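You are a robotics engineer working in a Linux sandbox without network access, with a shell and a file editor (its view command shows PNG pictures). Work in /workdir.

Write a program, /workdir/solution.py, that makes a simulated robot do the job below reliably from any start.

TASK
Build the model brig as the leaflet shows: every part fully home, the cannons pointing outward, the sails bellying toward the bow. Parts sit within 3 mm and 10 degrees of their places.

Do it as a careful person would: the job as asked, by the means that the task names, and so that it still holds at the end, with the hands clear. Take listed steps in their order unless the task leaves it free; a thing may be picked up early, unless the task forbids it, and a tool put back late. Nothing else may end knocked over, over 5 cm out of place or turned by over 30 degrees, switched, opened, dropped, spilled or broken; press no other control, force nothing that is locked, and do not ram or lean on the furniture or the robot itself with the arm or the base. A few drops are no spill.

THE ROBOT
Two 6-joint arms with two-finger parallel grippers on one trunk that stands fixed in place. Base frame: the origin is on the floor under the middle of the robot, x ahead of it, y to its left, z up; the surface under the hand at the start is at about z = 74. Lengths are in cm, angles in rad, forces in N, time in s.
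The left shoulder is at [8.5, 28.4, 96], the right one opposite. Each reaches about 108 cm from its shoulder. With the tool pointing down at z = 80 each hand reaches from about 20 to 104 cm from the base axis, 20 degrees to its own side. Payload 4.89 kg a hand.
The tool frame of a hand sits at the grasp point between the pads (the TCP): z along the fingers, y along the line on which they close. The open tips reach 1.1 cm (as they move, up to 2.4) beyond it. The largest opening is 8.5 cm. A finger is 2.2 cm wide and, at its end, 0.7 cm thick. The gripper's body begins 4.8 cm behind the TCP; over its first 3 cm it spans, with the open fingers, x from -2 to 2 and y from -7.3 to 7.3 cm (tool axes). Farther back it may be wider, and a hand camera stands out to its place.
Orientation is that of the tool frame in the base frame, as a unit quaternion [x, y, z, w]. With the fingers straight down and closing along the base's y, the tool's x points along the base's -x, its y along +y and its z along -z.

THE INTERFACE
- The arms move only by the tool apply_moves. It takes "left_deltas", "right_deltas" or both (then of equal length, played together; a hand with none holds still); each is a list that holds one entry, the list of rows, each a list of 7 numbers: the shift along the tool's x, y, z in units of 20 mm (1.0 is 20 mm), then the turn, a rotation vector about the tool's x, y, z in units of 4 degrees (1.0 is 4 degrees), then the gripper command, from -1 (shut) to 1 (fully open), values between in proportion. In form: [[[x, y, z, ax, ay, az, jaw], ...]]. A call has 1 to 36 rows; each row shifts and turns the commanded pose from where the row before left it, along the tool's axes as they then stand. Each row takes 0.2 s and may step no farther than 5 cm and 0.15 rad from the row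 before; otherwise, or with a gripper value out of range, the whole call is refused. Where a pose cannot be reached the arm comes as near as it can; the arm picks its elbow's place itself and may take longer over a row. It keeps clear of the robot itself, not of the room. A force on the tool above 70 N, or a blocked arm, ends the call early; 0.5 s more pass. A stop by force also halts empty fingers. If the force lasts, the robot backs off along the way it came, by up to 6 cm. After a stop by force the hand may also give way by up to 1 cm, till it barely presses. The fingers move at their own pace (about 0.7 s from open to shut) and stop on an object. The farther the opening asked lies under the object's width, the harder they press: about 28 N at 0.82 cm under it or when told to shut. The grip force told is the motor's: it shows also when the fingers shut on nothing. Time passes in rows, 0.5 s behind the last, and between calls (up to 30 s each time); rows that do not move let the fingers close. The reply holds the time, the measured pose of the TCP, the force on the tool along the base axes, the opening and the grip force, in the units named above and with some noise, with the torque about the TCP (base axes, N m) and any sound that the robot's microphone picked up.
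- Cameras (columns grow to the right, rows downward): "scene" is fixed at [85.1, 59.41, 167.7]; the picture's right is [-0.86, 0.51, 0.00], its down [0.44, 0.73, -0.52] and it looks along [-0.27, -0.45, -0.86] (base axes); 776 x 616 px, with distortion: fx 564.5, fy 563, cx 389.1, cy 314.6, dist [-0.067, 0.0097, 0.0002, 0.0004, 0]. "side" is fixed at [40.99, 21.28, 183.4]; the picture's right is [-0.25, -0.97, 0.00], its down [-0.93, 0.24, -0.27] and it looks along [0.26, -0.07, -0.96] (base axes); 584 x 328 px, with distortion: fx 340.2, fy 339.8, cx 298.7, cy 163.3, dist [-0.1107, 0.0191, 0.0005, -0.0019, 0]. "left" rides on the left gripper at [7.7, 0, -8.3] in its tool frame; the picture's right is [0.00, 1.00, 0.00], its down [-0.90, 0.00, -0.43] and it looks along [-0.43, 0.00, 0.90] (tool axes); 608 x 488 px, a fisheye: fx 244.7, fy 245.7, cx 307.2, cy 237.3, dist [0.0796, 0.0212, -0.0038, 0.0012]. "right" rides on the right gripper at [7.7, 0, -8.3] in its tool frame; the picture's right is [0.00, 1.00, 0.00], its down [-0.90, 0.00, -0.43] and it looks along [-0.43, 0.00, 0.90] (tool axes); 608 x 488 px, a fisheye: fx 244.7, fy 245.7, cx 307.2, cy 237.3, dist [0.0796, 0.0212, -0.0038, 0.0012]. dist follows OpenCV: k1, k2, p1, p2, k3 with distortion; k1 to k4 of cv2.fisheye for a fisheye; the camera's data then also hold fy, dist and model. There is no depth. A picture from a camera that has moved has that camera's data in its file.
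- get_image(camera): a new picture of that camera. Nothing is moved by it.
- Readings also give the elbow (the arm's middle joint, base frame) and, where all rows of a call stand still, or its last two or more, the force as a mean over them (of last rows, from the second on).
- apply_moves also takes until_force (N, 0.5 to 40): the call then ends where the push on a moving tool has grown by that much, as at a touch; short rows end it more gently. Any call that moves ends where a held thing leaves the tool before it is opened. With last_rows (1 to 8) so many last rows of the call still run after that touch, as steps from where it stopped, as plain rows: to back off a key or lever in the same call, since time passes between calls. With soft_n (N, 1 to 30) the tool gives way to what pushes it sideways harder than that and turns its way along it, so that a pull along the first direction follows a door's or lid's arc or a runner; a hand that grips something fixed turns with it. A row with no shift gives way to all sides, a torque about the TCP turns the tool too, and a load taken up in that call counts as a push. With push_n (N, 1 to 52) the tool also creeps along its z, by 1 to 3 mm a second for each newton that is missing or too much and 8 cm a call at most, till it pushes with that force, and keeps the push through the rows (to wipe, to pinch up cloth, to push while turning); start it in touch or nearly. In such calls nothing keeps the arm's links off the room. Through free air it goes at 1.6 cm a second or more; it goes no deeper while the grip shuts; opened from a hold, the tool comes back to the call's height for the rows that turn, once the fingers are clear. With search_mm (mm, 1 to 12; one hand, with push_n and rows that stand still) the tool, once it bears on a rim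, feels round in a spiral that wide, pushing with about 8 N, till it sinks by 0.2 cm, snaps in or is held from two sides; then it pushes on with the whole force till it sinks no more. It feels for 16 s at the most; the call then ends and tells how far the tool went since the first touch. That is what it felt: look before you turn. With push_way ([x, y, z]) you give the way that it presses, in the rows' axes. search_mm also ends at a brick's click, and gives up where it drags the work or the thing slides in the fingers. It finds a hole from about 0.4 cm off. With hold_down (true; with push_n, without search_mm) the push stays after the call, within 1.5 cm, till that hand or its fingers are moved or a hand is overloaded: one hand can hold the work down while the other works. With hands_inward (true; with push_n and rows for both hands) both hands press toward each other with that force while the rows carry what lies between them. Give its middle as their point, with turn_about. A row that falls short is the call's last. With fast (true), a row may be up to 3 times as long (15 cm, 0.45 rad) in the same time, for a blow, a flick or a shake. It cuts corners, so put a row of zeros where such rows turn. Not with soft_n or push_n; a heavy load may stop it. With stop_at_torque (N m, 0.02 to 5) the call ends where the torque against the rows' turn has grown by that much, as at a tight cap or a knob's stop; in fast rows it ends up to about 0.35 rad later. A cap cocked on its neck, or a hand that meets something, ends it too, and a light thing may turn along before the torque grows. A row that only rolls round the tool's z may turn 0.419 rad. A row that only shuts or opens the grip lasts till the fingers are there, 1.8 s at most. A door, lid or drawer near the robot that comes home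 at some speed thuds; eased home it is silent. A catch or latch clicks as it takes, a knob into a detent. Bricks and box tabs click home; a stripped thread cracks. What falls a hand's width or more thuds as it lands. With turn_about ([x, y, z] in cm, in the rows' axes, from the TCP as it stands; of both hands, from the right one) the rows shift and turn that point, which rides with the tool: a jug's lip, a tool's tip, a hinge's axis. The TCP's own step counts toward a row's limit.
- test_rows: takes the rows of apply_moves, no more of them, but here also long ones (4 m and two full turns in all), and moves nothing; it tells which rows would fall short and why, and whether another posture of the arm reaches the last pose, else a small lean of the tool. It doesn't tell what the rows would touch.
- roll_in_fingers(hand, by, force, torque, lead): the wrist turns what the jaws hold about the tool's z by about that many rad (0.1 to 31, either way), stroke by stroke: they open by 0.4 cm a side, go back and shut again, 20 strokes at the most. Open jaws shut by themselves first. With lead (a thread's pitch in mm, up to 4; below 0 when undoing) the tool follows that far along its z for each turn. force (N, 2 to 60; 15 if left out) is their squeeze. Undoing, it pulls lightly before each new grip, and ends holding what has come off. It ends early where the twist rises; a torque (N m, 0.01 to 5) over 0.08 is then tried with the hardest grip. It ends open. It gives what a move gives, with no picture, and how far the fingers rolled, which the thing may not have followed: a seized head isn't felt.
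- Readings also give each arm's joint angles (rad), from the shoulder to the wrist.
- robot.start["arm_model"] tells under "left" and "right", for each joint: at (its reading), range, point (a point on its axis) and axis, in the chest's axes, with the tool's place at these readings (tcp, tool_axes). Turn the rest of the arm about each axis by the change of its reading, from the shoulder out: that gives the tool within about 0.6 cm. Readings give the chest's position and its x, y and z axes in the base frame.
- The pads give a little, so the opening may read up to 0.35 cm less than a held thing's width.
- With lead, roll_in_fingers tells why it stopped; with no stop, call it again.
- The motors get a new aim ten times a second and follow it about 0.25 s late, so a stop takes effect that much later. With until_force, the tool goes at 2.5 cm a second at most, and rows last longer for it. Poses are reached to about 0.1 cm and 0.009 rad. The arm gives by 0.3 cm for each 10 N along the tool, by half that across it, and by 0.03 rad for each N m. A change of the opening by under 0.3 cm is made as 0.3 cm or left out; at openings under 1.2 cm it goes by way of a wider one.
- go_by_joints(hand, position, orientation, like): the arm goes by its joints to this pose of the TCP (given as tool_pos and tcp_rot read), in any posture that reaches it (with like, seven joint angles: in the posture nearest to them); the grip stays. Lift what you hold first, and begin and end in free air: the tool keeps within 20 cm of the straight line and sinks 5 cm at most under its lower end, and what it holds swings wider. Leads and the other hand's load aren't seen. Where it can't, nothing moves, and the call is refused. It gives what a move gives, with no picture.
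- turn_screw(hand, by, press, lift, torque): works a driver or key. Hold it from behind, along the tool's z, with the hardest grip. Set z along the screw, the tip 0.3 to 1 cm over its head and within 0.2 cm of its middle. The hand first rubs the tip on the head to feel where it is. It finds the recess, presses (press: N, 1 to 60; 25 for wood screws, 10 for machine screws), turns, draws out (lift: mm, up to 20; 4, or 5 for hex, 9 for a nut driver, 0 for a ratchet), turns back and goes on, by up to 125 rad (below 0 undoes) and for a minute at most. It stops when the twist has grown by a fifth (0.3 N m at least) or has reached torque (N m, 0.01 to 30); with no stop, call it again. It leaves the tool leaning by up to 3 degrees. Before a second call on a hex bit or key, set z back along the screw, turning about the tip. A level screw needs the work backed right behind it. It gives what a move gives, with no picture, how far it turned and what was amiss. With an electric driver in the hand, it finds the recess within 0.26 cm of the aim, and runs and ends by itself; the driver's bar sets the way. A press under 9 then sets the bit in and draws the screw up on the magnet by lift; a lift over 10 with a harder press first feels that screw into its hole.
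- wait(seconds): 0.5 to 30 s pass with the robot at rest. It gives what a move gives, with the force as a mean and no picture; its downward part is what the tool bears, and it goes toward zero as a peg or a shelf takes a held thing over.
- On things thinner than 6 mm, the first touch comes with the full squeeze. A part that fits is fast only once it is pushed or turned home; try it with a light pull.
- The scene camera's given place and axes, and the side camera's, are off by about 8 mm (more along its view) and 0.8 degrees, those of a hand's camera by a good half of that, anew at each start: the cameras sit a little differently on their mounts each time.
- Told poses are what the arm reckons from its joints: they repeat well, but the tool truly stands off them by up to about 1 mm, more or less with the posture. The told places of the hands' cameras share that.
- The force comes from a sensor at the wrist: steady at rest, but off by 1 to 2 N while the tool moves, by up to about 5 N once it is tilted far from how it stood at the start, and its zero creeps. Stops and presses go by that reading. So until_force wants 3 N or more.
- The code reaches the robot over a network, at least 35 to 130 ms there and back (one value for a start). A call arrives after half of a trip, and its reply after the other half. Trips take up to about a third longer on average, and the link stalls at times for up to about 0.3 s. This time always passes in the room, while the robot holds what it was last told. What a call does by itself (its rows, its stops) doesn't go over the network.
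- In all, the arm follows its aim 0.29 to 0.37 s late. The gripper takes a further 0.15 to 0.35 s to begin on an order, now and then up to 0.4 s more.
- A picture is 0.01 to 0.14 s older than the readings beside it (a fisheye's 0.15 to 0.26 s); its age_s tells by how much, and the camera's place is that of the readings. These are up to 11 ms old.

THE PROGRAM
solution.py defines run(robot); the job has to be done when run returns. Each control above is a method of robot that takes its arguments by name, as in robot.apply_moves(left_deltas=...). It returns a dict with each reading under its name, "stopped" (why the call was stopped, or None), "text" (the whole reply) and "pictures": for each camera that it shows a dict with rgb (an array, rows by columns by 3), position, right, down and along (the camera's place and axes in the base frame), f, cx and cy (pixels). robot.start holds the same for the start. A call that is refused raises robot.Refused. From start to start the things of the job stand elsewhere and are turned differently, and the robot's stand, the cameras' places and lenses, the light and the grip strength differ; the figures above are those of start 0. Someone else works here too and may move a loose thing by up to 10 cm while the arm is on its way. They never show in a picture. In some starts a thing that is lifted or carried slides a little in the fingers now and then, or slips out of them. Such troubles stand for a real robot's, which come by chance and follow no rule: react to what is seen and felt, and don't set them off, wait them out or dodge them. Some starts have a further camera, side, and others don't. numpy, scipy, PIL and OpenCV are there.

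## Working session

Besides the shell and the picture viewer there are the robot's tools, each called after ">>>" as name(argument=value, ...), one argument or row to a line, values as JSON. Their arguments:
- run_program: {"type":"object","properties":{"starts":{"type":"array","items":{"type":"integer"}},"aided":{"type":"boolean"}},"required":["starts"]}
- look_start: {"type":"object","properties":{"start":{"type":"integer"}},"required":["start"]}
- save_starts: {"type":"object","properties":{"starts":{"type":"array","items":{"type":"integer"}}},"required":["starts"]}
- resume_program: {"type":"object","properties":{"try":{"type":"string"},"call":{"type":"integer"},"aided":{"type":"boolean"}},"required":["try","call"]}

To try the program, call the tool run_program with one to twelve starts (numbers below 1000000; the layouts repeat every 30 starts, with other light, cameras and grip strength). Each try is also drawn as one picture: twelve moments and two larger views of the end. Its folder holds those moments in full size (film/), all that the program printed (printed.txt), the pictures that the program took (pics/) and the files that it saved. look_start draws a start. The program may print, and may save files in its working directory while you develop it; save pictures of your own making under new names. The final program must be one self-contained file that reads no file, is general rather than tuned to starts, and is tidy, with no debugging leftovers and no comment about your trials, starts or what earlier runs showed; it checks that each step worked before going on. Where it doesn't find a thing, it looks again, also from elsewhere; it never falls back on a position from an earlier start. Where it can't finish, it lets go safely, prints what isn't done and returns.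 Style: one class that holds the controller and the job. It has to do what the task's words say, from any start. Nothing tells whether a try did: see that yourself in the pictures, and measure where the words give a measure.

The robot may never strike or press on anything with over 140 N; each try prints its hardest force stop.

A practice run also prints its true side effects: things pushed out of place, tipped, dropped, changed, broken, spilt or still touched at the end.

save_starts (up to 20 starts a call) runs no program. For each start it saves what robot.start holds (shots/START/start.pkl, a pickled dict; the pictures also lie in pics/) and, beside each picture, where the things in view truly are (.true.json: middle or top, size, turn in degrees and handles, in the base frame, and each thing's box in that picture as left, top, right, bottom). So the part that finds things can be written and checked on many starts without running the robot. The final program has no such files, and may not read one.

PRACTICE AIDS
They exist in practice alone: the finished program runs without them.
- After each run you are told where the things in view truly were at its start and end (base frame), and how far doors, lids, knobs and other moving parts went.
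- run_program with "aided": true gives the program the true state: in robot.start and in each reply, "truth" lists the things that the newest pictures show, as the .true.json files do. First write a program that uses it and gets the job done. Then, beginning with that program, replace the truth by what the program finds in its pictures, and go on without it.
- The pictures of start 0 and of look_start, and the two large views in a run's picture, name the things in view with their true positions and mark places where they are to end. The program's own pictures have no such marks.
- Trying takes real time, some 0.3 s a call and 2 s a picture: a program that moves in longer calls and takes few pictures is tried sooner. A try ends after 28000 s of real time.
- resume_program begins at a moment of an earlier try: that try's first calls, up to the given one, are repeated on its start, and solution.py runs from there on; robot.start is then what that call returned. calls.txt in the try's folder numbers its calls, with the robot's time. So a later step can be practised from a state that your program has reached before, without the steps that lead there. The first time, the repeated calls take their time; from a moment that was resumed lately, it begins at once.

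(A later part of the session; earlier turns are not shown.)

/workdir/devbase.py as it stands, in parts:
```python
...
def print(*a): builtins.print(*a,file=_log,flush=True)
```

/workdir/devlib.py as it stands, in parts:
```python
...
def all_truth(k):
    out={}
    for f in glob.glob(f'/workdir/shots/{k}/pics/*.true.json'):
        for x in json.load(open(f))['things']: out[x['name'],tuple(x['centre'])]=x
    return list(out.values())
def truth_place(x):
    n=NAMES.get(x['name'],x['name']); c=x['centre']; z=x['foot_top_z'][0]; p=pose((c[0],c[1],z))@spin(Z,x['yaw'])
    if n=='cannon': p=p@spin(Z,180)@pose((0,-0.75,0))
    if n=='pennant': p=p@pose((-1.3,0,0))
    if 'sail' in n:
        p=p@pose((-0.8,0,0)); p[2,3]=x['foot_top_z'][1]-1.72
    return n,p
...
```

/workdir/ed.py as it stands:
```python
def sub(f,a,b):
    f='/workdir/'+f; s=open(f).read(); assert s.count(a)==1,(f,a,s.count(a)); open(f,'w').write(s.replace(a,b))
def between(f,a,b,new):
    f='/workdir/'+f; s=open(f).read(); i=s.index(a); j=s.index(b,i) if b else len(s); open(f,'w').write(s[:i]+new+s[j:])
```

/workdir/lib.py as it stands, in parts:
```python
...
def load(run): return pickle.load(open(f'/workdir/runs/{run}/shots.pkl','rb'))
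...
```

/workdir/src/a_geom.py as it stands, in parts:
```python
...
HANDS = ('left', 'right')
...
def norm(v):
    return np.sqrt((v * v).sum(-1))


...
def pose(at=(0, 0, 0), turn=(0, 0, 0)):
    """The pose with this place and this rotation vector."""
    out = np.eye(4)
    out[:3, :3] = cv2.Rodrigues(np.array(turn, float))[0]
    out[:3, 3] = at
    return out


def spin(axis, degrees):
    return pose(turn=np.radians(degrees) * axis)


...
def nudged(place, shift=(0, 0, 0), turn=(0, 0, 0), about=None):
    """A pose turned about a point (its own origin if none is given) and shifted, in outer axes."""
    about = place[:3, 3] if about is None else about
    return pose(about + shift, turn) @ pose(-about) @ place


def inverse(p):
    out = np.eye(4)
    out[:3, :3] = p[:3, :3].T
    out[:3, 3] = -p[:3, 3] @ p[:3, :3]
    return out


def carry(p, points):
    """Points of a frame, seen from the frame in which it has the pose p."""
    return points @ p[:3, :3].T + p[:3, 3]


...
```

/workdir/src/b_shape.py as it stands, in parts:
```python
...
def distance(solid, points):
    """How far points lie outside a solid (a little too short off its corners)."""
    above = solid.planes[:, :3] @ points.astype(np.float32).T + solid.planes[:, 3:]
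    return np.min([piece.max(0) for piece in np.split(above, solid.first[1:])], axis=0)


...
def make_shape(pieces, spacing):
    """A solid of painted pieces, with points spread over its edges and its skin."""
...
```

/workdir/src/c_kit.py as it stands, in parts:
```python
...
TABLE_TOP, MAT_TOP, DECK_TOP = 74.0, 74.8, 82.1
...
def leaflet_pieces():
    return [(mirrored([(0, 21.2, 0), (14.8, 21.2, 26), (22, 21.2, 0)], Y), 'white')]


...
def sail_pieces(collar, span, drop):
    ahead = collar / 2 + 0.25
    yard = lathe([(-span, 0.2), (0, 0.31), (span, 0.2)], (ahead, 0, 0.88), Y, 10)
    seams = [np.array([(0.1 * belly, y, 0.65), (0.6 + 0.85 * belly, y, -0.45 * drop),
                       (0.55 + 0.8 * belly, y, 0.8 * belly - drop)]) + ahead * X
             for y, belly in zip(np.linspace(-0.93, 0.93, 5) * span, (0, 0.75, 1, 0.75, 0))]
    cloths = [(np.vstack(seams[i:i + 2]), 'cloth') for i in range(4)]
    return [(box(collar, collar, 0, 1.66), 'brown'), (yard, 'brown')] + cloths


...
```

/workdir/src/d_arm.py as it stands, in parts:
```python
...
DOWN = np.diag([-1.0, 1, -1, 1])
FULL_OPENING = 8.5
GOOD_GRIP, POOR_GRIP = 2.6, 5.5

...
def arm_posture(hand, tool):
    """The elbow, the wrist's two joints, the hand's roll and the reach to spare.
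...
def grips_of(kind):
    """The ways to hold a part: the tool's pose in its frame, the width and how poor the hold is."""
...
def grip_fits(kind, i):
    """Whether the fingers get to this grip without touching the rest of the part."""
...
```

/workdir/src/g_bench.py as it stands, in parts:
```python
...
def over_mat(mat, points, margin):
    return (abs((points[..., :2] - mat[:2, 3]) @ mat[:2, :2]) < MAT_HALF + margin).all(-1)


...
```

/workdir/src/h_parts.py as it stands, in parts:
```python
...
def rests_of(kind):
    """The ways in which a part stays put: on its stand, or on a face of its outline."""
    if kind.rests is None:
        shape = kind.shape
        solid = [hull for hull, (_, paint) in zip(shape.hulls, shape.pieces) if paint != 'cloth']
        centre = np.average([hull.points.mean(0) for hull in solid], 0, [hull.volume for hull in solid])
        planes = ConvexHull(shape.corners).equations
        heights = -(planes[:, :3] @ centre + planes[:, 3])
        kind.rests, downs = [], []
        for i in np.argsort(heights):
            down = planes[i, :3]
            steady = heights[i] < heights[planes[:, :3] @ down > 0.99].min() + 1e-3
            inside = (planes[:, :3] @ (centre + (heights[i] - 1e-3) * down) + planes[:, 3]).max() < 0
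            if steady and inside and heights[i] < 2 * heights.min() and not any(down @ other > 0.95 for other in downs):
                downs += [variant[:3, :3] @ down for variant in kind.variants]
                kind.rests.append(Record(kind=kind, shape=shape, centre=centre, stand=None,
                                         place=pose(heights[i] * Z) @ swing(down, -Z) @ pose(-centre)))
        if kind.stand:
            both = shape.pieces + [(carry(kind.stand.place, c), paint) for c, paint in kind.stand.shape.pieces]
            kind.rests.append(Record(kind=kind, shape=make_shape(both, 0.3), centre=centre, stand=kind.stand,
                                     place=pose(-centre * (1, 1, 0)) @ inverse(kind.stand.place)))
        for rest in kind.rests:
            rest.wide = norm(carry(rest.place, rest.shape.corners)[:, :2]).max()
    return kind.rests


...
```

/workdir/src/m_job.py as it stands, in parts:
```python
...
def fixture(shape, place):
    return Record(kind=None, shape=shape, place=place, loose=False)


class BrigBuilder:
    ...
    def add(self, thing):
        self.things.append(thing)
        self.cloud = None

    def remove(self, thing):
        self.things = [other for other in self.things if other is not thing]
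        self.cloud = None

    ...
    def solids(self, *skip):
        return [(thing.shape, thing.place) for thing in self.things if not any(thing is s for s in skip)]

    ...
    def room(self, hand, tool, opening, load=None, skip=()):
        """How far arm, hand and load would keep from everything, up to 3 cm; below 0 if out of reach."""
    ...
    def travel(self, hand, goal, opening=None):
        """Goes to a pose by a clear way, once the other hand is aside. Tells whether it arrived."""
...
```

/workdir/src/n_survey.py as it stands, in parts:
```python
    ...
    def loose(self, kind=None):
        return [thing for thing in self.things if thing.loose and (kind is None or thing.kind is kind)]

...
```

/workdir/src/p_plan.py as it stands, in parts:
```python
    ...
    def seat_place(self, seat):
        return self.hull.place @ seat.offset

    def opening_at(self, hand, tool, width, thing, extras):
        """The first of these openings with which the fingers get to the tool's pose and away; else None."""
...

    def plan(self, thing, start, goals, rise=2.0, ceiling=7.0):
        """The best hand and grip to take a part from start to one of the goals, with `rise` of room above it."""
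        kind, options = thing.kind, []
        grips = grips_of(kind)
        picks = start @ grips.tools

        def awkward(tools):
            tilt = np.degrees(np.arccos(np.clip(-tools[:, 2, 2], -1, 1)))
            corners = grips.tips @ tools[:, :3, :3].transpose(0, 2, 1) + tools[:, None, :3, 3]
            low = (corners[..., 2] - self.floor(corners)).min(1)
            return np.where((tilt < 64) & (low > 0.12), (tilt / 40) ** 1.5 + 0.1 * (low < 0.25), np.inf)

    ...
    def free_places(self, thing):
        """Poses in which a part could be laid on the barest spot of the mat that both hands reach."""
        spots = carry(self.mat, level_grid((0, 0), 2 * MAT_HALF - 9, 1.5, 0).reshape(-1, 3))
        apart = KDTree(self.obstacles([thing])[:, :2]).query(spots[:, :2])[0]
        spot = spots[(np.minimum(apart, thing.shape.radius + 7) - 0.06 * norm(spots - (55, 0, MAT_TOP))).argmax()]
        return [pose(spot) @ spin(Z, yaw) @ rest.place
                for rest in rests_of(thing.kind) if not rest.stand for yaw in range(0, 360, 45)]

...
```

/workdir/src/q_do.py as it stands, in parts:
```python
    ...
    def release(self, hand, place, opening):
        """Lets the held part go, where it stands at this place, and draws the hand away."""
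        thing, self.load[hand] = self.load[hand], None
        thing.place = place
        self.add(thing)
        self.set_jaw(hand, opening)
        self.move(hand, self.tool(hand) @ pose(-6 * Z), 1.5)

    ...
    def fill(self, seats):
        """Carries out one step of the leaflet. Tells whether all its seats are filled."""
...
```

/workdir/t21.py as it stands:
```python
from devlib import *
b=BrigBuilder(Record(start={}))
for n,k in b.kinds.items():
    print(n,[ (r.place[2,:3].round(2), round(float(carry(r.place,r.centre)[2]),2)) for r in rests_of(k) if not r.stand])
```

View /workdir/o.png

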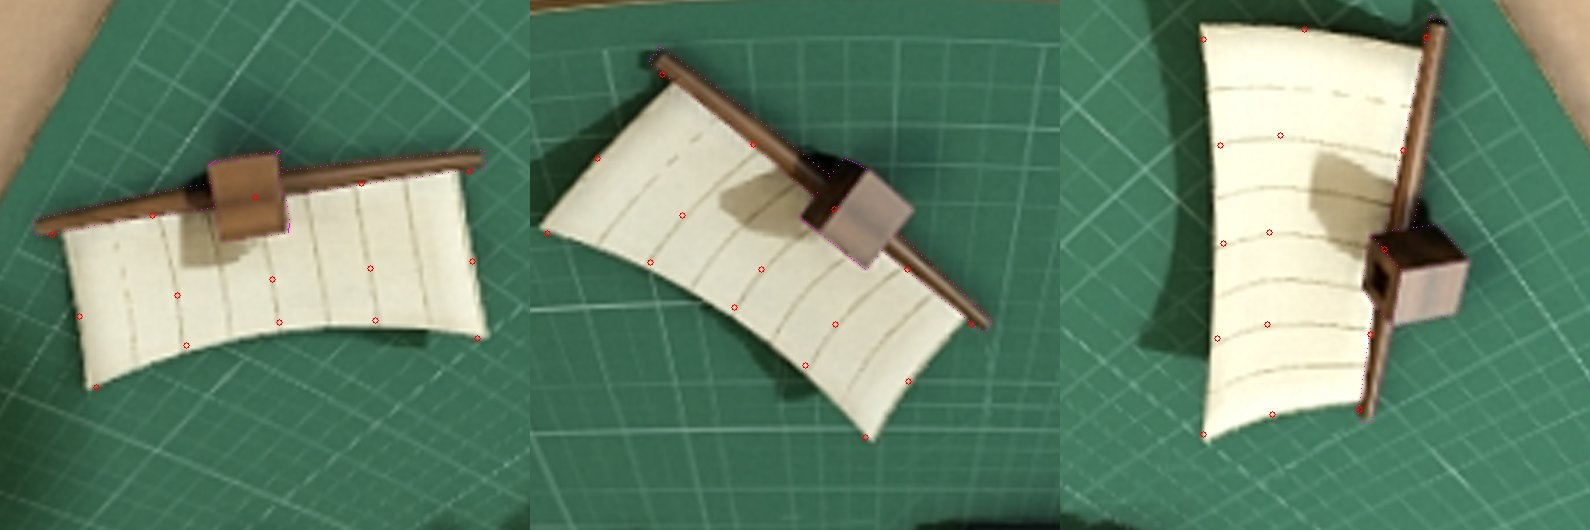

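```bash
cd /workdir && python3 - <<'E'
from ed import *
sub('src/c_kit.py','y, -0.45 * drop)','y, -0.3 * drop)')
sub('src/h_parts.py','''        solid = [hull for hull, (_, paint) in zip(shape.hulls, shape.pieces) if paint != 'cloth']
        centre = np.average([hull.points.mean(0) for hull in solid], 0, [hull.volume for hull in solid])
''','''        masses = [hull.volume / (4 if paint == 'cloth' else 1) for hull, (_, paint) in zip(shape.hulls, shape.pieces)]
        centre = np.average([hull.points.mean(0) for hull in shape.hulls], 0, masses)
''')
E
python3 t21.py | grep sail
cat > t24.py <<'E'
# kinematic harness: drop a part of some kind in each rest at random, see whether plan + routes get it seated
from devlib import *
def tilt(p): return round(float(np.degrees(np.arccos(np.clip(-p[2,2],-1,1)))))
class Fake(BrigBuilder):
    def __init__(s):
        super().__init__(Record(start={})); s.tools={h:pose((38,62*k,106))@spin(Z,40*k)@DOWN for h,k in (('left',1),('right',-1))}; s.out=[]
    def note(s,*a): pass
    def tool(s,h): return s.tools[h]
    def width(s,h): return s.jaw[h] if s.jaw[h]>0 else s.w
    def follow(s,h,poses,**o): s.tools[h]=poses[-1]; return True
    def snap(s,h): return None
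    def approach(s,p):
        s.w=p.width-0.1; s.p=p
        ok=s.travel(p.hand,p.thing.place@p.tool@pose(-6*Z),p.opening)
        x=p.thing; s.out.append(f"{'S' if p.seat else 'R'}{p.hand[0]} c{p.cost:.1f} w{p.width} t{tilt(x.place@p.tool)}/{tilt(p.goal@p.tool)}"+('' if p.seat else f' ->{p.goal[2,2]:.1f}')+('' if ok else ' NOROUTE-pick'))
        return ok
    def route(s,h,g):
        r=super().route(h,g)
        if not r: s.out.append('NOROUTE')
        return r
    def refit_load(s,h,v): pass
    def sight_seat(s,seat,v,h): return s.seat_place(seat)
    def push_home(s,h,place,search): s.tools[h]=place@s.p.variant@inverse(s.load[h].grip); return True
    def set_down(s,h,place,opening):
        t=s.load[h]
        if s.travel(h,nudged(place,1.5*Z)@inverse(t.grip)): s.tools[h]=place@inverse(t.grip); s.release(h,place,opening); t.rest=min((r for r in rests_of(t.kind) if not r.stand),key=lambda r:norm(r.place[2,:3]-place[2,:3]))
        else: s.out.append('STUCK'); s.release(h,t.place,opening)
    def examine(s,t): t.sure=True
    def search(s,k): pass
    def shows(s,*a): return True
B=Fake(); KINDS=B.kinds
def world(r):
    b=Fake.__new__(Fake); b.__dict__.update(B.__dict__); b.things=[]; b.cloud=None; b.out=[]; b.load=dict.fromkeys(HANDS); b.tools={h:pose((38,62*k,106))@spin(Z,40*k)@DOWN for h,k in (('left',1),('right',-1))}; b.jaw=dict.fromkeys(HANDS,4.)
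    for s in b.seats: s.part=None
    for k in b.kinds.values(): k.failed=[]
    tr=all_truth(int(r)); m=[x for x in tr if x['name']=='thick mast']; x0=m[0]['centre'][0]-6; y0=max(x['centre'][1] for x in m)+33.6
    b.hull.place=pose((x0,y0,DECK_TOP))@spin(Z,-90); b.add(b.hull); b.mat=pose((x0-5,y0-2,MAT_TOP)); b.add(fixture(make_shape(leaflet_pieces(),1.2),pose((x0+15,y0,74))))
    for x in tr:
        n,p=truth_place(x); k=b.kinds[n]
        if x['tilt']>10: continue
        rest=[q for q in rests_of(k) if q.place[2,2]>0.99][-1]
        b.add(Record(kind=k,shape=k.shape,place=p,loose=True,rest=rest,sure=True))
        if k.stand: b.add(fixture(k.stand.shape,p@k.stand.place))
    return b
def scenario(name,ri,seed):
    rng=np.random.default_rng(seed); b=world(rng.integers(30)); k=b.kinds[name]
    for seats in b.steps:
        mine=seats[0].kind is k
        order=sorted(seats,key=lambda s:-s.offset[0,3]) if 'sail' in name else [seats[i] for i in rng.permutation(len(seats))]
        for s in order[:len(seats)-mine]:
            ls=b.loose(s.kind); t=ls[0] if ls else Record(kind=s.kind,shape=s.kind.shape)
            if not ls: b.add(t)
            t.place=b.seat_place(s); t.loose=False; s.part=t
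        if mine: break
    ls=b.loose(k); start=ls[0].place[:3,3] if ls else b.mat[:3,3]+(-8,20,0)
    for t in ls: b.remove(t)
    b.cloud=None; rest=[r for r in rests_of(k) if not r.stand][ri]
    for _ in range(200):
        at=start+rng.uniform(0,1)*(b.hull.place[:3,3]-start)+rng.normal(size=3)*5; at[2]=MAT_TOP
        p=pose(at)@spin(Z,rng.uniform(0,360))@rest.place; c=carry(p,k.shape.cloud)
        if over_mat(b.mat,c,0).all() and min(distance(sh,carry(inverse(pl),c)).min() for sh,pl in b.solids())>0.3: break
    b.add(Record(kind=k,shape=k.shape,place=p,loose=True,rest=rest,sure=True))
    return b,seats,p
if __name__=='__main__':
    N=int(sys.argv[1]); V='-v' in sys.argv
    for name in [a for a in sys.argv[2:] if a!='-v'] or KINDS:
        for ri,rest in enumerate([r for r in rests_of(KINDS[name]) if not r.stand]):
            res=[]; T=time.process_time()
            for seed in range(N):
                b,seats,p=scenario(name,ri,seed+100*ri); t=time.process_time(); ok=b.fill(seats); t=time.process_time()-t
                res.append(str(sum(o[0] in 'SR' and o[1] in 'lr' for o in b.out)) if ok else 'X')
                if not ok or V or any('NOROUTE' in o for o in b.out): print('    ',seed,'ok' if ok else 'FAIL',(p[:2,3]-b.hull.place[:2,3]).round(0),b.hull.place[:2,3].round(0),' | '.join(b.out[:7]),f'{t:.0f}s')
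            print(name,rest.place[2,:3].round(2),' '.join(res),f'cpu {(time.process_time()-T)/N:.1f}',flush=True)
E
timeout 560 python3 t24.py 6 -v 'narrow sail' 'wide sail'
```

```text
wide sail [(array([-0.88, -0.02, -0.47]), 0.81), (array([0.85, 0.  , 0.53]), 1.51)]
narrow sail [(array([-0.87, -0.02, -0.5 ]), 0.78), (array([0.84, 0.  , 0.54]), 1.4)]
     0 FAIL [-6. 21.] [60.  2.]  2s
     1 FAIL [-10.  12.] [70. 12.]  2s
     2 FAIL [-11.   7.] [60.  2.]  3s
     3 FAIL [-8. 19.] [65.  7.]  2s
     4 FAIL [-11.  18.] [65. 17.]  2s
     5 FAIL [-12.  20.] [65. 17.]  2s
narrow sail [-0.87 -0.02 -0.5 ] X X X X X X cpu 1.9
     0 FAIL [-10.  28.] [65. -3.]  2s
     1 ok [-6. 22.] [80.  2.] Rl c1.3 w1.44 t12/12 ->0.5 | Sr c2.4 w1.44 t12/45 1s
     2 ok [-10.  15.] [75.  7.] Sr c2.5 w1.44 t12/45 0s
     3 FAIL [-12.   9.] [80.  7.]  2s
     4 FAIL [-6. 17.] [65. 17.]  2s
     5 ok [-13.   5.] [70. 12.] Sl c2.4 w1.44 t12/45 0s
narrow sail [0.84 0.   0.54] X 2 1 X X 1 cpu 1.2
     0 FAIL [ 3. 25.] [60.  2.]  2s
     1 FAIL [-11.  11.] [70. 12.]  2s
     2 FAIL [ 4. 25.] [60.  2.]  2s
     3 FAIL [ 1. 25.] [65.  7.]  3s
     4 FAIL [ 2. 18.] [65. 17.]  4s
     5 FAIL [-2. 20.] [65. 17.]  4s
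wide sail [-0.88 -0.02 -0.47] X X X X X X cpu 2.7
     0 FAIL [ 5. 25.] [65. -3.]  2s
     1 ok [-11.   8.] [80.  2.] Rl c3.1 w1.64 t13/13 ->0.5 | Sl c2.2 w1.64 t43/15 1s
     2 ok [-4. 26.] [75.  7.] Rl c2.9 w1.64 t13/13 ->0.5 | Sl c2.0 w1.64 t43/15 1s
     3 FAIL [ 1. 23.] [80.  7.]  2s
     4 FAIL [ 3. 18.] [65. 17.]  3s
     5 FAIL [ 3. 23.] [70. 12.]  2s
wide sail [0.85 0.   0.53] X 2 2 X X X cpu 1.7
```

```bash
cd /workdir && cat > t25.py <<'E'
import t24
from t24 import *
from collections import defaultdict
name,ri,seed=sys.argv[1],int(sys.argv[2]),int(sys.argv[3])
b,seats,p=scenario(name,ri,seed+100*ri); k=b.kinds[name]; g=grips_of(k); seat=[s for s in seats if s.part is None][0]; thing=b.loose(k)[0]
goal=b.seat_place(seat); print(goal[:3,3],p[:3,3])
G=defaultdict(list)
for i,t in enumerate(g.tools):
    if grip_fits(k,i): G[round(np.degrees(np.arctan2(t[0,2],-t[2,2]))),int(np.sign(t[1,1])),g.widths[i]].append(i)
for key in sorted(G):
    ii=G[key]; s=f'{key} n{len(ii)} c{g.costs[ii].min():.1f} eye{g.tools[ii[0],0,0]:.1f} picktilt {tilt(p@g.tools[ii[0]])}'
    for h in HANDS:
        po=[arm_posture(h,goal@g.tools[i]) for i in ii]
        s+=f' | {h} post {sum(map(bool,po))}'+(f' roll {[q for q in po if q][0].roll:.1f} sp {[q for q in po if q][0].spare:.0f} open {sum(bool(b.opening_at(h,goal@g.tools[i],g.widths[i],thing,(0.9,0.5))) for i in ii)}' if any(po) else '')
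    print(s)
E
python3 t25.py 'narrow sail' 1 0; python3 t25.py 'wide sail' 1 4
```

```text
[65.    3.32 97.32] [54.564 24.428 75.406]
(-180, -1, np.float64(1.44)) n9 c0.3 eye-1.0 picktilt 123 | left post 0 | right post 0
(-180, 1, np.float64(1.44)) n9 c0.3 eye1.0 picktilt 123 | left post 0 | right post 0
(-45, -1, np.float64(1.44)) n5 c0.7 eye0.7 picktilt 12 | left post 5 roll -2.3 sp 5 open 2 | right post 5 roll -1.3 sp 25 open 3
(-45, 1, np.float64(1.44)) n5 c0.7 eye-0.7 picktilt 12 | left post 5 roll 0.8 sp 5 open 2 | right post 5 roll 1.9 sp 25 open 3
(-30, -1, np.float64(1.44)) n5 c0.7 eye0.9 picktilt 27 | left post 5 roll -2.2 sp 9 open 3 | right post 5 roll -1.2 sp 21 open 3
(-30, 1, np.float64(1.44)) n5 c0.7 eye-0.9 picktilt 27 | left post 5 roll 1.0 sp 9 open 3 | right post 5 roll 1.9 sp 21 open 3
(-15, -1, np.float64(1.44)) n5 c0.8 eye1.0 picktilt 42 | left post 5 roll -2.1 sp 12 open 3 | right post 5 roll -1.2 sp 16 open 3
(-15, 1, np.float64(1.44)) n5 c0.8 eye-1.0 picktilt 42 | left post 5 roll 1.1 sp 12 open 3 | right post 5 roll 2.0 sp 16 open 3
(0, -1, np.float64(1.44)) n9 c0.3 eye1.0 picktilt 57 | left post 9 roll -2.0 sp 16 open 7 | right post 9 roll -1.1 sp 12 open 7
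(0, 1, np.float64(1.44)) n9 c0.3 eye-1.0 picktilt 57 | left post 9 roll 1.2 sp 16 open 7 | right post 9 roll 2.1 sp 12 open 7
(15, -1, np.float64(1.44)) n6 c0.8 eye1.0 picktilt 72 | left post 6 roll -1.9 sp 20 open 3 | right post 6 roll -1.0 sp 8 open 3
(15, 1, np.float64(1.44)) n6 c0.8 eye-1.0 picktilt 72 | left post 6 roll 1.3 sp 20 open 3 | right post 6 roll 2.1 sp 8 open 3
(30, -1, np.float64(1.44)) n9 c0.7 eye0.9 picktilt 87 | left post 9 roll -1.8 sp 24 open 5 | right post 9 roll -0.9 sp 4 open 0
(30, 1, np.float64(1.44)) n9 c0.7 eye-0.9 picktilt 87 | left post 9 roll 1.3 sp 24 open 5 | right post 9 roll 2.3 sp 4 open 0
(45, -1, np.float64(1.44)) n12 c0.5 eye0.7 picktilt 102 | left post 12 roll -1.7 sp 27 open 4 | right post 0
(45, 1, np.float64(1.44)) n12 c0.5 eye-0.7 picktilt 102 | left post 12 roll 1.4 sp 27 open 4 | right post 0
(60, -1, np.float64(1.44)) n12 c0.3 eye0.5 picktilt 117 | left post 12 roll -1.6 sp 30 open 3 | right post 0
(60, 1, np.float64(1.44)) n12 c0.3 eye-0.5 picktilt 117 | left post 12 roll 1.5 sp 30 open 3 | right post 0
(75, -1, np.float64(1.44)) n12 c0.3 eye0.3 picktilt 132 | left post 0 | right post 0
(75, 1, np.float64(1.44)) n12 c0.3 eye-0.3 picktilt 132 | left post 0 | right post 0
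(90, -1, np.float64(1.44)) n18 c0.1 eye-0.0 picktilt 147 | left post 0 | right post 0
(90, 1, np.float64(1.44)) n18 c0.1 eye0.0 picktilt 147 | left post 0 | right post 0
(105, -1, np.float64(1.44)) n12 c0.3 eye-0.3 picktilt 162 | left post 0 | right post 0
(105, 1, np.float64(1.44)) n12 c0.3 eye0.3 picktilt 162 | left post 0 | right post 0
(120, -1, np.float64(1.44)) n13 c0.3 eye-0.5 picktilt 177 | left post 0 | right post 0
(120, 1, np.float64(1.44)) n13 c0.3 eye0.5 picktilt 177 | left post 0 | right post 0
(135, -1, np.float64(1.44)) n12 c0.3 eye-0.7 picktilt 168 | left post 0 | right post 0
(135, 1, np.float64(1.44)) n12 c0.3 eye0.7 picktilt 168 | left post 0 | right post 0
(150, -1, np.float64(1.44)) n9 c0.5 eye-0.9 picktilt 153 | left post 0 | right post 0
(150, 1, np.float64(1.44)) n9 c0.5 eye0.9 picktilt 153 | left post 0 | right post 0
(165, -1, np.float64(1.44)) n7 c0.7 eye-1.0 picktilt 138 | left post 0 | right post 0
(165, 1, np.float64(1.44)) n7 c0.7 eye1.0 picktilt 138 | left post 0 | right post 0
[65.   23.32 89.08] [68.239 34.508 75.495]
(-180, -1, np.float64(1.64)) n10 c0.3 eye-1.0 picktilt 122 | left post 0 | right post 0
(-180, 1, np.float64(1.64)) n10 c0.3 eye1.0 picktilt 122 | left post 0 | right post 0
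(-45, -1, np.float64(1.64)) n5 c0.8 eye0.7 picktilt 13 | left post 5 roll -2.1 sp 21 open 3 | right post 5 roll -0.9 sp 16 open 3
(-45, 1, np.float64(1.64)) n5 c0.8 eye-0.7 picktilt 13 | left post 5 roll 1.1 sp 21 open 3 | right post 5 roll 2.2 sp 16 open 3
(-30, -1, np.float64(1.64)) n5 c0.8 eye0.9 picktilt 28 | left post 5 roll -1.9 sp 23 open 3 | right post 5 roll -0.9 sp 12 open 3
(-30, 1, np.float64(1.64)) n5 c0.8 eye-0.9 picktilt 28 | left post 5 roll 1.2 sp 23 open 3 | right post 5 roll 2.2 sp 12 open 3
(-15, -1, np.float64(1.64)) n11 c0.3 eye1.0 picktilt 43 | left post 11 roll -1.8 sp 25 open 6 | right post 11 roll -0.9 sp 7 open 6
(-15, 1, np.float64(1.64)) n11 c0.3 eye-1.0 picktilt 43 | left post 11 roll 1.4 sp 25 open 6 | right post 11 roll 2.2 sp 7 open 6
(0, -1, np.float64(1.64)) n10 c0.3 eye1.0 picktilt 58 | left post 10 roll -1.7 sp 27 open 8 | right post 10 roll -0.9 sp 2 open 0
(0, 1, np.float64(1.64)) n10 c0.3 eye-1.0 picktilt 58 | left post 10 roll 1.5 sp 27 open 8 | right post 10 roll 2.3 sp 2 open 0
(15, -1, np.float64(1.64)) n13 c0.3 eye1.0 picktilt 73 | left post 13 roll -1.5 sp 29 open 7 | right post 0
(15, 1, np.float64(1.64)) n13 c0.3 eye-1.0 picktilt 73 | left post 13 roll 1.6 sp 29 open 7 | right post 0
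(30, -1, np.float64(1.64)) n12 c0.5 eye0.9 picktilt 88 | left post 12 roll -1.4 sp 31 open 8 | right post 0
(30, 1, np.float64(1.64)) n12 c0.5 eye-0.9 picktilt 88 | left post 12 roll 1.7 sp 31 open 8 | right post 0
(45, -1, np.float64(1.64)) n16 c0.3 eye0.7 picktilt 103 | left post 16 roll -1.2 sp 32 open 7 | right post 0
(45, 1, np.float64(1.64)) n16 c0.3 eye-0.7 picktilt 103 | left post 16 roll 1.9 sp 32 open 7 | right post 0
(60, -1, np.float64(1.64)) n14 c0.3 eye0.5 picktilt 118 | left post 14 roll -1.0 sp 31 open 5 | right post 0
(60, 1, np.float64(1.64)) n14 c0.3 eye-0.5 picktilt 118 | left post 14 roll 2.1 sp 31 open 5 | right post 0
(75, -1, np.float64(1.64)) n18 c0.1 eye0.3 picktilt 133 | left post 18 roll -0.6 sp 29 open 6 | right post 0
(75, 1, np.float64(1.64)) n18 c0.1 eye-0.3 picktilt 133 | left post 18 roll 2.5 sp 29 open 6 | right post 0
(90, -1, np.float64(1.64)) n20 c0.1 eye-0.0 picktilt 148 | left post 0 | right post 0
(90, 1, np.float64(1.64)) n20 c0.1 eye0.0 picktilt 148 | left post 0 | right post 0
(105, -1, np.float64(1.64)) n18 c0.1 eye-0.3 picktilt 163 | left post 0 | right post 0
(105, 1, np.float64(1.64)) n18 c0.1 eye0.3 picktilt 163 | left post 0 | right post 0
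(120, -1, np.float64(1.64)) n14 c0.3 eye-0.5 picktilt 178 | left post 0 | right post 0
(120, 1, np.float64(1.64)) n14 c0.3 eye0.5 picktilt 178 | left post 0 | right post 0
(135, -1, np.float64(1.64)) n13 c0.3 eye-0.7 picktilt 167 | left post 0 | right post 0
(135, 1, np.float64(1.64)) n13 c0.3 eye0.7 picktilt 167 | left post 0 | right post 0
(150, -1, np.float64(1.64)) n9 c0.5 eye-0.9 picktilt 152 | left post 0 | right post 0
(150, 1, np.float64(1.64)) n9 c0.5 eye0.9 picktilt 152 | left post 0 | right post 0
(165, -1, np.float64(1.64)) n12 c0.3 eye-1.0 picktilt 137 | left post 0 | right post 0
(165, 1, np.float64(1.64)) n12 c0.3 eye1.0 picktilt 137 | left post 0 | right post 0
```

```bash
cd /workdir && cat > t25.py <<'E'
import t24
from t24 import *
from collections import defaultdict
name,ri,seed=sys.argv[1],int(sys.argv[2]),int(sys.argv[3])
b,seats,p=scenario(name,ri,seed+100*ri); k=b.kinds[name]; g=grips_of(k); seat=[s for s in seats if s.part is None][0]; thing=b.loose(k)[0]
if len(sys.argv)>4: p=[q for q in b.free_places(thing) if norm(q[2,:3]-p[2,:3])<0.1][int(sys.argv[4])]
goal=b.seat_place(seat); print(goal[:3,3],p[:3,3],'hull',b.hull.place[:3,3],'x axis',p[:3,0])
G=defaultdict(list)
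for i,t in enumerate(g.tools):
    if grip_fits(k,i) and tilt(p@t)<80: G[round(np.degrees(np.arctan2(t[0,2]+t[1,2],-t[2,2]))),int(np.sign(t[:3,1].sum())),float(g.widths[i])].append(i)
for key in sorted(G):
    ii=G[key]; s=f'{key} n{len(ii)} c{g.costs[ii].min():.1f} picktilt {tilt(p@g.tools[ii[0]])} low {max(carry(p@g.tools[i],g.tips[i])[:,2].min()-MAT_TOP for i in ii):.2f}'
    for h in HANDS:
        po=[arm_posture(h,p@g.tools[i]) for i in ii]
        s+=f' | {h} post {sum(map(bool,po))}'+(f' roll {[q for q in po if q][0].roll:.1f} room {max(b.room(h,p@g.tools[i],g.widths[i],skip=[thing]) for i in ii):.2f} open {sum(bool(b.opening_at(h,p@g.tools[i],g.widths[i],thing,(1.6,0.8))) for i in ii)}' if any(po) else '')
    print(s)
E
python3 t25.py 'narrow sail' 1 0; python3 t25.py 'wide sail' 1 4;  python3 t25.py 'wide sail' 0 1;
```

```text
[65.    3.32 97.32] [54.564 24.428 75.406] hull [65.  -3.4 82.1] x axis [ 0.273 -0.465  0.842]
(-45, -1, 1.44) n5 c0.7 picktilt 12 low 0.53 | left post 5 roll -2.1 room -0.66 open 0 | right post 5 roll -1.2 room -0.66 open 0
(-45, 1, 1.44) n5 c0.7 picktilt 12 low 0.53 | left post 5 roll 1.1 room -0.66 open 0 | right post 5 roll 1.9 room -0.66 open 0
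(-30, -1, 1.44) n5 c0.7 picktilt 27 low 0.05 | left post 5 roll -2.0 room -0.26 open 0 | right post 5 roll -1.1 room -0.26 open 0
(-30, 1, 1.44) n5 c0.7 picktilt 27 low 0.05 | left post 5 roll 1.2 room -0.26 open 0 | right post 5 roll 2.0 room -0.26 open 0
(-15, -1, 1.44) n5 c0.8 picktilt 42 low -0.37 | left post 5 roll -1.8 room -0.80 open 0 | right post 2 roll -1.0 room -1.00 open 0
(-15, 1, 1.44) n5 c0.8 picktilt 42 low -0.37 | left post 5 roll 1.3 room -0.80 open 0 | right post 2 roll 2.2 room -1.00 open 0
(0, -1, 1.44) n9 c0.3 picktilt 57 low -0.21 | left post 9 roll -1.7 room -1.32 open 0 | right post 0
(0, 1, 1.44) n9 c0.3 picktilt 57 low -0.21 | left post 9 roll 1.4 room -2.13 open 0 | right post 0
(15, -1, 1.44) n6 c0.8 picktilt 72 low -0.43 | left post 0 | right post 0
(15, 1, 1.44) n6 c0.8 picktilt 72 low -0.43 | left post 0 | right post 0
[65.   23.32 89.08] [68.239 34.508 75.495] hull [65.  16.6 82.1] x axis [0.425 0.317 0.848]
(-45, -1, 1.64) n5 c0.8 picktilt 13 low 0.59 | left post 5 roll 2.5 room -2.42 open 0 | right post 0
(-45, 1, 1.64) n5 c0.8 picktilt 13 low 0.59 | left post 5 roll -0.6 room -2.42 open 0 | right post 5 roll 0.1 room -2.42 open 0
(-30, -1, 1.64) n5 c0.8 picktilt 28 low 0.11 | left post 5 roll 2.5 room -3.46 open 0 | right post 0
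(-30, 1, 1.64) n5 c0.8 picktilt 28 low 0.11 | left post 5 roll -0.6 room -3.46 open 0 | right post 5 roll 0.1 room -3.46 open 0
(-15, -1, 1.64) n11 c0.3 picktilt 43 low 0.15 | left post 11 roll 2.5 room -2.75 open 0 | right post 0
(-15, 1, 1.64) n11 c0.3 picktilt 43 low 0.15 | left post 11 roll -0.6 room -2.75 open 0 | right post 11 roll 0.1 room -4.13 open 0
(0, -1, 1.64) n10 c0.3 picktilt 58 low -0.14 | left post 10 roll 2.6 room -3.26 open 0 | right post 0
(0, 1, 1.64) n10 c0.3 picktilt 58 low -0.14 | left post 10 roll -0.5 room -3.26 open 0 | right post 10 roll 0.1 room -3.26 open 0
(15, -1, 1.64) n13 c0.3 picktilt 73 low 0.61 | left post 13 roll 2.8 room -7.58 open 0 | right post 0
(15, 1, 1.64) n13 c0.3 picktilt 73 low 0.61 | left post 13 roll -0.3 room -7.58 open 0 | right post 13 roll 0.0 room -8.09 open 0
[70.   18.32 89.08] [58.837 22.634 76.464] hull [70.  11.6 82.1] x axis [-0.349 -0.321 -0.88 ]
(-180, -1, 1.64) n10 c0.3 picktilt 62 low 1.14 | left post 10 roll 2.2 room 1.09 open 9 | right post 0
(-180, 1, 1.64) n10 c0.3 picktilt 62 low 1.14 | left post 10 roll -0.9 room -1.73 open 0 | right post 10 roll -0.0 room -2.04 open 0
(45, -1, 1.64) n16 c0.3 picktilt 73 low 1.03 | left post 16 roll 3.0 room -4.70 open 0 | right post 0
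(45, 1, 1.64) n16 c0.3 picktilt 73 low 1.03 | left post 16 roll -0.2 room -2.90 open 0 | right post 0
(60, -1, 1.64) n14 c0.3 picktilt 58 low 1.02 | left post 14 roll 2.8 room -3.44 open 0 | right post 0
(60, 1, 1.64) n14 c0.3 picktilt 58 low 1.02 | left post 14 roll -0.3 room -3.44 open 0 | right post 0
(75, -1, 1.64) n18 c0.1 picktilt 43 low 1.04 | left post 18 roll 2.7 room -1.93 open 0 | right post 0
(75, 1, 1.64) n18 c0.1 picktilt 43 low 1.04 | left post 18 roll -0.5 room -1.93 open 0 | right post 0
(90, -1, 1.64) n20 c0.1 picktilt 28 low 1.28 | left post 20 roll 2.5 room -1.14 open 0 | right post 0
(90, 1, 1.64) n20 c0.1 picktilt 28 low 1.28 | left post 20 roll -0.6 room -0.70 open 0 | right post 0
(105, -1, 1.64) n18 c0.1 picktilt 13 low 1.25 | left post 18 roll 2.4 room -0.08 open 0 | right post 0
(105, 1, 1.64) n18 c0.1 picktilt 13 low 1.25 | left post 18 roll -0.7 room 0.30 open 4 | right post 18 roll 0.0 room 0.30 open 1
(120, -1, 1.64) n14 c0.3 picktilt 2 low 1.38 | left post 14 roll 2.3 room 1.28 open 14 | right post 0
(120, 1, 1.64) n14 c0.3 picktilt 2 low 1.38 | left post 14 roll -0.8 room 1.28 open 14 | right post 14 roll 0.0 room 1.28 open 14
(135, -1, 1.64) n13 c0.3 picktilt 17 low 1.22 | left post 13 roll 2.2 room 1.22 open 12 | right post 0
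(135, 1, 1.64) n13 c0.3 picktilt 17 low 1.22 | left post 13 roll -0.9 room 1.22 open 12 | right post 13 roll 0.0 room 1.22 open 12
(150, -1, 1.64) n9 c0.5 picktilt 32 low 1.06 | left post 9 roll 2.2 room 1.06 open 9 | right post 0
(150, 1, 1.64) n9 c0.5 picktilt 32 low 1.06 | left post 9 roll -1.0 room 1.06 open 9 | right post 9 roll 0.0 room 1.06 open 9
(165, -1, 1.64) n12 c0.3 picktilt 47 low 1.03 | left post 12 roll 2.2 room 1.03 open 11 | right post 0
(165, 1, 1.64) n12 c0.3 picktilt 47 low 1.03 | left post 12 roll -1.0 room 1.03 open 11 | right post 12 roll 0.0 room 1.03 open 11
```

```bash
cd /workdir && for f in runs/*/log.txt; do awk -v f=$f '/^=====/{n++; cur=$2" "$3} /left the tool/{print f, n, cur, substr($0,1,130)}' $f; done; echo; for f in runs/*/log.txt; do echo -n "$(basename $(dirname $f)):$(grep -c '^=====' $f) "; done
```

```text
runs/009_start0/log.txt 7 helm [48.92   [156] t=275 l 20  [59.01 14.18 91.62] F [-0.1, 0.1, 0.8] w 0.0 stopped in row 10 (left hand): the held thing left the tool; the 
runs/013_start34/log.txt 7 helm SEAT   [158] t=276 l 21  [63.84  6.89 91.69] F [-0.1, 0.3, -0.4] w 0.0 stopped in row 11 (left hand): the held thing left the tool; the
runs/014_start37/log.txt 6 boat RELAY   [149] t=254 l 17  [55.7   7.22 82.86] F [0.5, -1.2, -0.2] w 1.96 stopped in row 11 (left hand): the held thing left the tool; th
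runs/018_start32/log.txt 1 cannon SEAT   [66] t=109 r 17  [54.87  6.01 91.02] F [0.4, -0.3, -0.4] w 0.0 stopped in row 5 (right hand): the held thing left the tool; the 

007_start0:0 008_start0:0 009_start0:7 009_start1:2 010_start0:12 010_start1:16 010_start7:15 010_start9:12 012_start33:0 012_start34:0 012_start35:0 012_start36:0 012_start42:0 012_start44:0 012_start45:0 012_start47:0 012_start50:0 012_start53:0 012_start56:0 012_start58:0 013_start33:0 013_start34:20 013_start35:20 013_start45:18 014_start33:17 014_start37:19 014_start44:19 014_start46:18 014_start47:19 014_start50:20 016_start3:0 017_start33:19 017_start46:19 018_start31:8 018_start32:9 
```

```bash
cd /workdir && grep -c "GONE" runs/*/log.txt | grep -v ":0"; grep -n -B3 -A12 "GONE" runs/*/log.txt | grep -v "picture\|t=" | cut -c1-200 | head -40; grep -n "^approach" runs/*/log.txt | awk '{if ($2<0.3) print}' | cut -c1-150
```

```text
runs/013_start35/log.txt:1
runs/013_start35/log.txt:93:GONE [array([51.46,  5.02, 74.82])]
runs/013_start35/log.txt-94-RESCAN
runs/013_start35/log.txt-101-DISCOVER 3 views, missing ['cannon'] cpu 14.136
runs/013_start35/log.txt-102-   found cannon [53.31 -2.97 74.8 ] [  0.   -0.  109.5] up 1.00 sc 16 sh 0.36 UNSURE
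runs/013_start35/log.txt-103-FAILED cannon
runs/013_start35/log.txt-104-EXAMINE
```

```bash
cd /workdir && sed -i 's/for sh,pl in b.solids())>0.3: break/for sh,pl in b.solids())>(0.3 if seed%4==3 else 3): break/' t24.py && for i in 0 1 2 3 4 5 6 7; do python3 t25.py 'narrow sail' 0 1 $i | grep "^(60\|axis"; done;
```

```text
[70.   18.32 97.32] [52.816 -7.373 76.382] hull [70.  11.6 82.1] x axis [-0.494 -0.035 -0.869]
(60, -1, 1.44) n12 c0.3 picktilt 60 low 0.92 | left post 12 roll 2.9 room -6.67 open 0 | right post 0
(60, 1, 1.44) n12 c0.3 picktilt 60 low 0.92 | left post 12 roll -0.2 room -6.67 open 0 | right post 12 roll 0.2 room -1.73 open 0
[70.   18.32 97.32] [52.704 -7.157 76.382] hull [70.  11.6 82.1] x axis [-0.325 -0.374 -0.869]
(60, -1, 1.44) n12 c0.3 picktilt 60 low 0.92 | left post 12 roll 2.4 room -1.63 open 0 | right post 0
(60, 1, 1.44) n12 c0.3 picktilt 60 low 0.92 | left post 12 roll -0.8 room -1.63 open 0 | right post 12 roll -0.1 room -6.68 open 0
[70.   18.32 97.32] [52.473 -7.084 76.382] hull [70.  11.6 82.1] x axis [ 0.035 -0.494 -0.869]
(60, -1, 1.44) n12 c0.3 picktilt 60 low 0.92 | left post 12 roll 1.1 room -1.56 open 0 | right post 12 roll 2.6 room -1.56 open 0
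(60, 1, 1.44) n12 c0.3 picktilt 60 low 0.92 | left post 12 roll -2.1 room 0.92 open 7 | right post 12 roll -0.5 room 0.92 open 7
[70.   18.32 97.32] [52.257 -7.196 76.382] hull [70.  11.6 82.1] x axis [ 0.374 -0.325 -0.869]
(60, -1, 1.44) n12 c0.3 picktilt 60 low 0.92 | left post 12 roll 0.1 room -1.25 open 0 | right post 12 roll 1.6 room -0.76 open 0
(60, 1, 1.44) n12 c0.3 picktilt 60 low 0.92 | left post 0 | right post 12 roll -1.6 room 0.92 open 7
[70.   18.32 97.32] [52.184 -7.427 76.382] hull [70.  11.6 82.1] x axis [ 0.494  0.035 -0.869]
(60, -1, 1.44) n12 c0.3 picktilt 60 low 0.92 | left post 12 roll -0.6 room -0.76 open 0 | right post 12 roll 0.4 room -0.85 open 0
(60, 1, 1.44) n12 c0.3 picktilt 60 low 0.92 | left post 12 roll 2.5 room 0.27 open 0 | right post 12 roll -2.8 room -0.85 open 0
[70.   18.32 97.32] [52.296 -7.643 76.382] hull [70.  11.6 82.1] x axis [ 0.325  0.374 -0.869]
(60, -1, 1.44) n12 c0.3 picktilt 60 low 0.92 | left post 12 roll -2.0 room -0.76 open 0 | right post 12 roll -0.4 room -0.76 open 0
(60, 1, 1.44) n12 c0.3 picktilt 60 low 0.92 | left post 12 roll 1.2 room 0.92 open 7 | right post 12 roll 2.7 room -0.57 open 0
[70.   18.32 97.32] [52.527 -7.716 76.382] hull [70.  11.6 82.1] x axis [-0.035  0.494 -0.869]
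(60, -1, 1.44) n12 c0.3 picktilt 60 low 0.92 | left post 12 roll -2.7 room -1.56 open 0 | right post 12 roll -1.8 room -1.56 open 0
(60, 1, 1.44) n12 c0.3 picktilt 60 low 0.92 | left post 12 roll 0.4 room 0.92 open 0 | right post 12 roll 1.4 room 0.92 open 7
[70.   18.32 97.32] [52.743 -7.604 76.382] hull [70.  11.6 82.1] x axis [-0.374  0.325 -0.869]
(60, -1, 1.44) n12 c0.3 picktilt 60 low 0.92 | left post 0 | right post 12 roll -2.6 room -1.56 open 0
(60, 1, 1.44) n12 c0.3 picktilt 60 low 0.92 | left post 0 | right post 12 roll 0.5 room 0.92 open 7
```

```bash
cd /workdir && python3 - <<'E'
from ed import *
sub('src/d_arm.py','2.6, 5.5','2.6, 7.0')
sub('src/p_plan.py','rise=2.0, ceiling=7.0','rise=2.0, ceiling=POOR_GRIP')
sub('src/p_plan.py','tilt < 64','tilt < 68')
E
timeout 560 python3 t24.py 8 -v 'narrow sail' 'wide sail'
```

```text
     0 FAIL [-13.  15.] [60.  2.]  2s
     1 FAIL [-13.  20.] [70. 12.]  2s
     2 FAIL [-15.   6.] [60.  2.]  2s
     3 FAIL [-8. 19.] [65.  7.]  2s
     4 FAIL [-12.  15.] [65. 17.]  2s
     5 FAIL [-14.  14.] [65. 17.]  2s
     6 FAIL [-10.  17.] [75.  7.]  2s
     7 FAIL [-6. 26.] [75. -3.]  2s
narrow sail [-0.87 -0.02 -0.5 ] X X X X X X X X cpu 1.8
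     0 ok [-17.  19.] [65. -3.] Sr c2.4 w1.44 t12/45 0s
     1 FAIL [-11.  13.] [80.  2.]  2s
     2 ok [-15.  16.] [75.  7.] Rl c2.8 w1.44 t12/12 ->0.5 | Sr c2.4 w1.44 t12/45 1s
     3 FAIL [-12.   9.] [80.  7.]  2s
     4 FAIL [-11.  11.] [65. 17.]  2s
     5 ok [-13.  15.] [70. 12.] Rl c2.8 w1.44 t12/12 ->0.5 | Sr c2.4 w1.44 t12/45 1s
     6 ok [-10.  16.] [80.  7.] Rl c3.0 w1.44 t12/12 ->0.5 | Sr c2.5 w1.44 t12/45 1s
     7 ok [-7. 23.] [80. 12.] Rl c1.3 w1.44 t12/12 ->0.5 | Sr c2.6 w1.44 t12/45 1s
narrow sail [0.84 0.   0.54] 1 X 2 X X 2 2 2 cpu 1.3
     0 FAIL [-14.  13.] [60.  2.]  2s
     1 FAIL [-1.  1.] [70. 12.]  4s
     2 FAIL [2. 9.] [60.  2.]  5s
     3 FAIL [ 1. 25.] [65.  7.]  3s
     4 FAIL [ 5. 24.] [65. 17.]  2s
     5 FAIL [ 8. 21.] [65. 17.]  2s
     6 FAIL [-12.   5.] [75.  7.]  2s
     7 FAIL [ 2. 22.] [75. -3.]  2s
wide sail [-0.88 -0.02 -0.47] X X X X X X X X cpu 2.9
     0 FAIL [10. 10.] [65. -3.] Rl c3.0 w1.64 t13/13 ->0.5 | NOROUTE | STUCK | Rl c3.0 w1.64 t13/13 ->0.5 | NOROUTE | STUCK | Rl c3.0 w1.64 t13/13 ->0.5 10s
     1 ok [-11.   8.] [80.  2.] Rl c3.1 w1.64 t13/13 ->0.5 | Sl c2.2 w1.64 t43/15 1s
     2 FAIL [-0. 19.] [75.  7.]  2s
     3 FAIL [ 1. 23.] [80.  7.]  2s
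     4 FAIL [-12.   4.] [65. 17.]  3s
     5 ok [-13.   5.] [70. 12.] Rl c2.9 w1.64 t13/13 ->0.5 | Sr c2.5 w1.64 t13/45 1s
     6 FAIL [-10.   8.] [80.  7.]  2s
     7 FAIL [-3. 28.] [80. 12.]  2s
wide sail [0.85 0.   0.53] X 2 X X X 2 X X cpu 3.1
```

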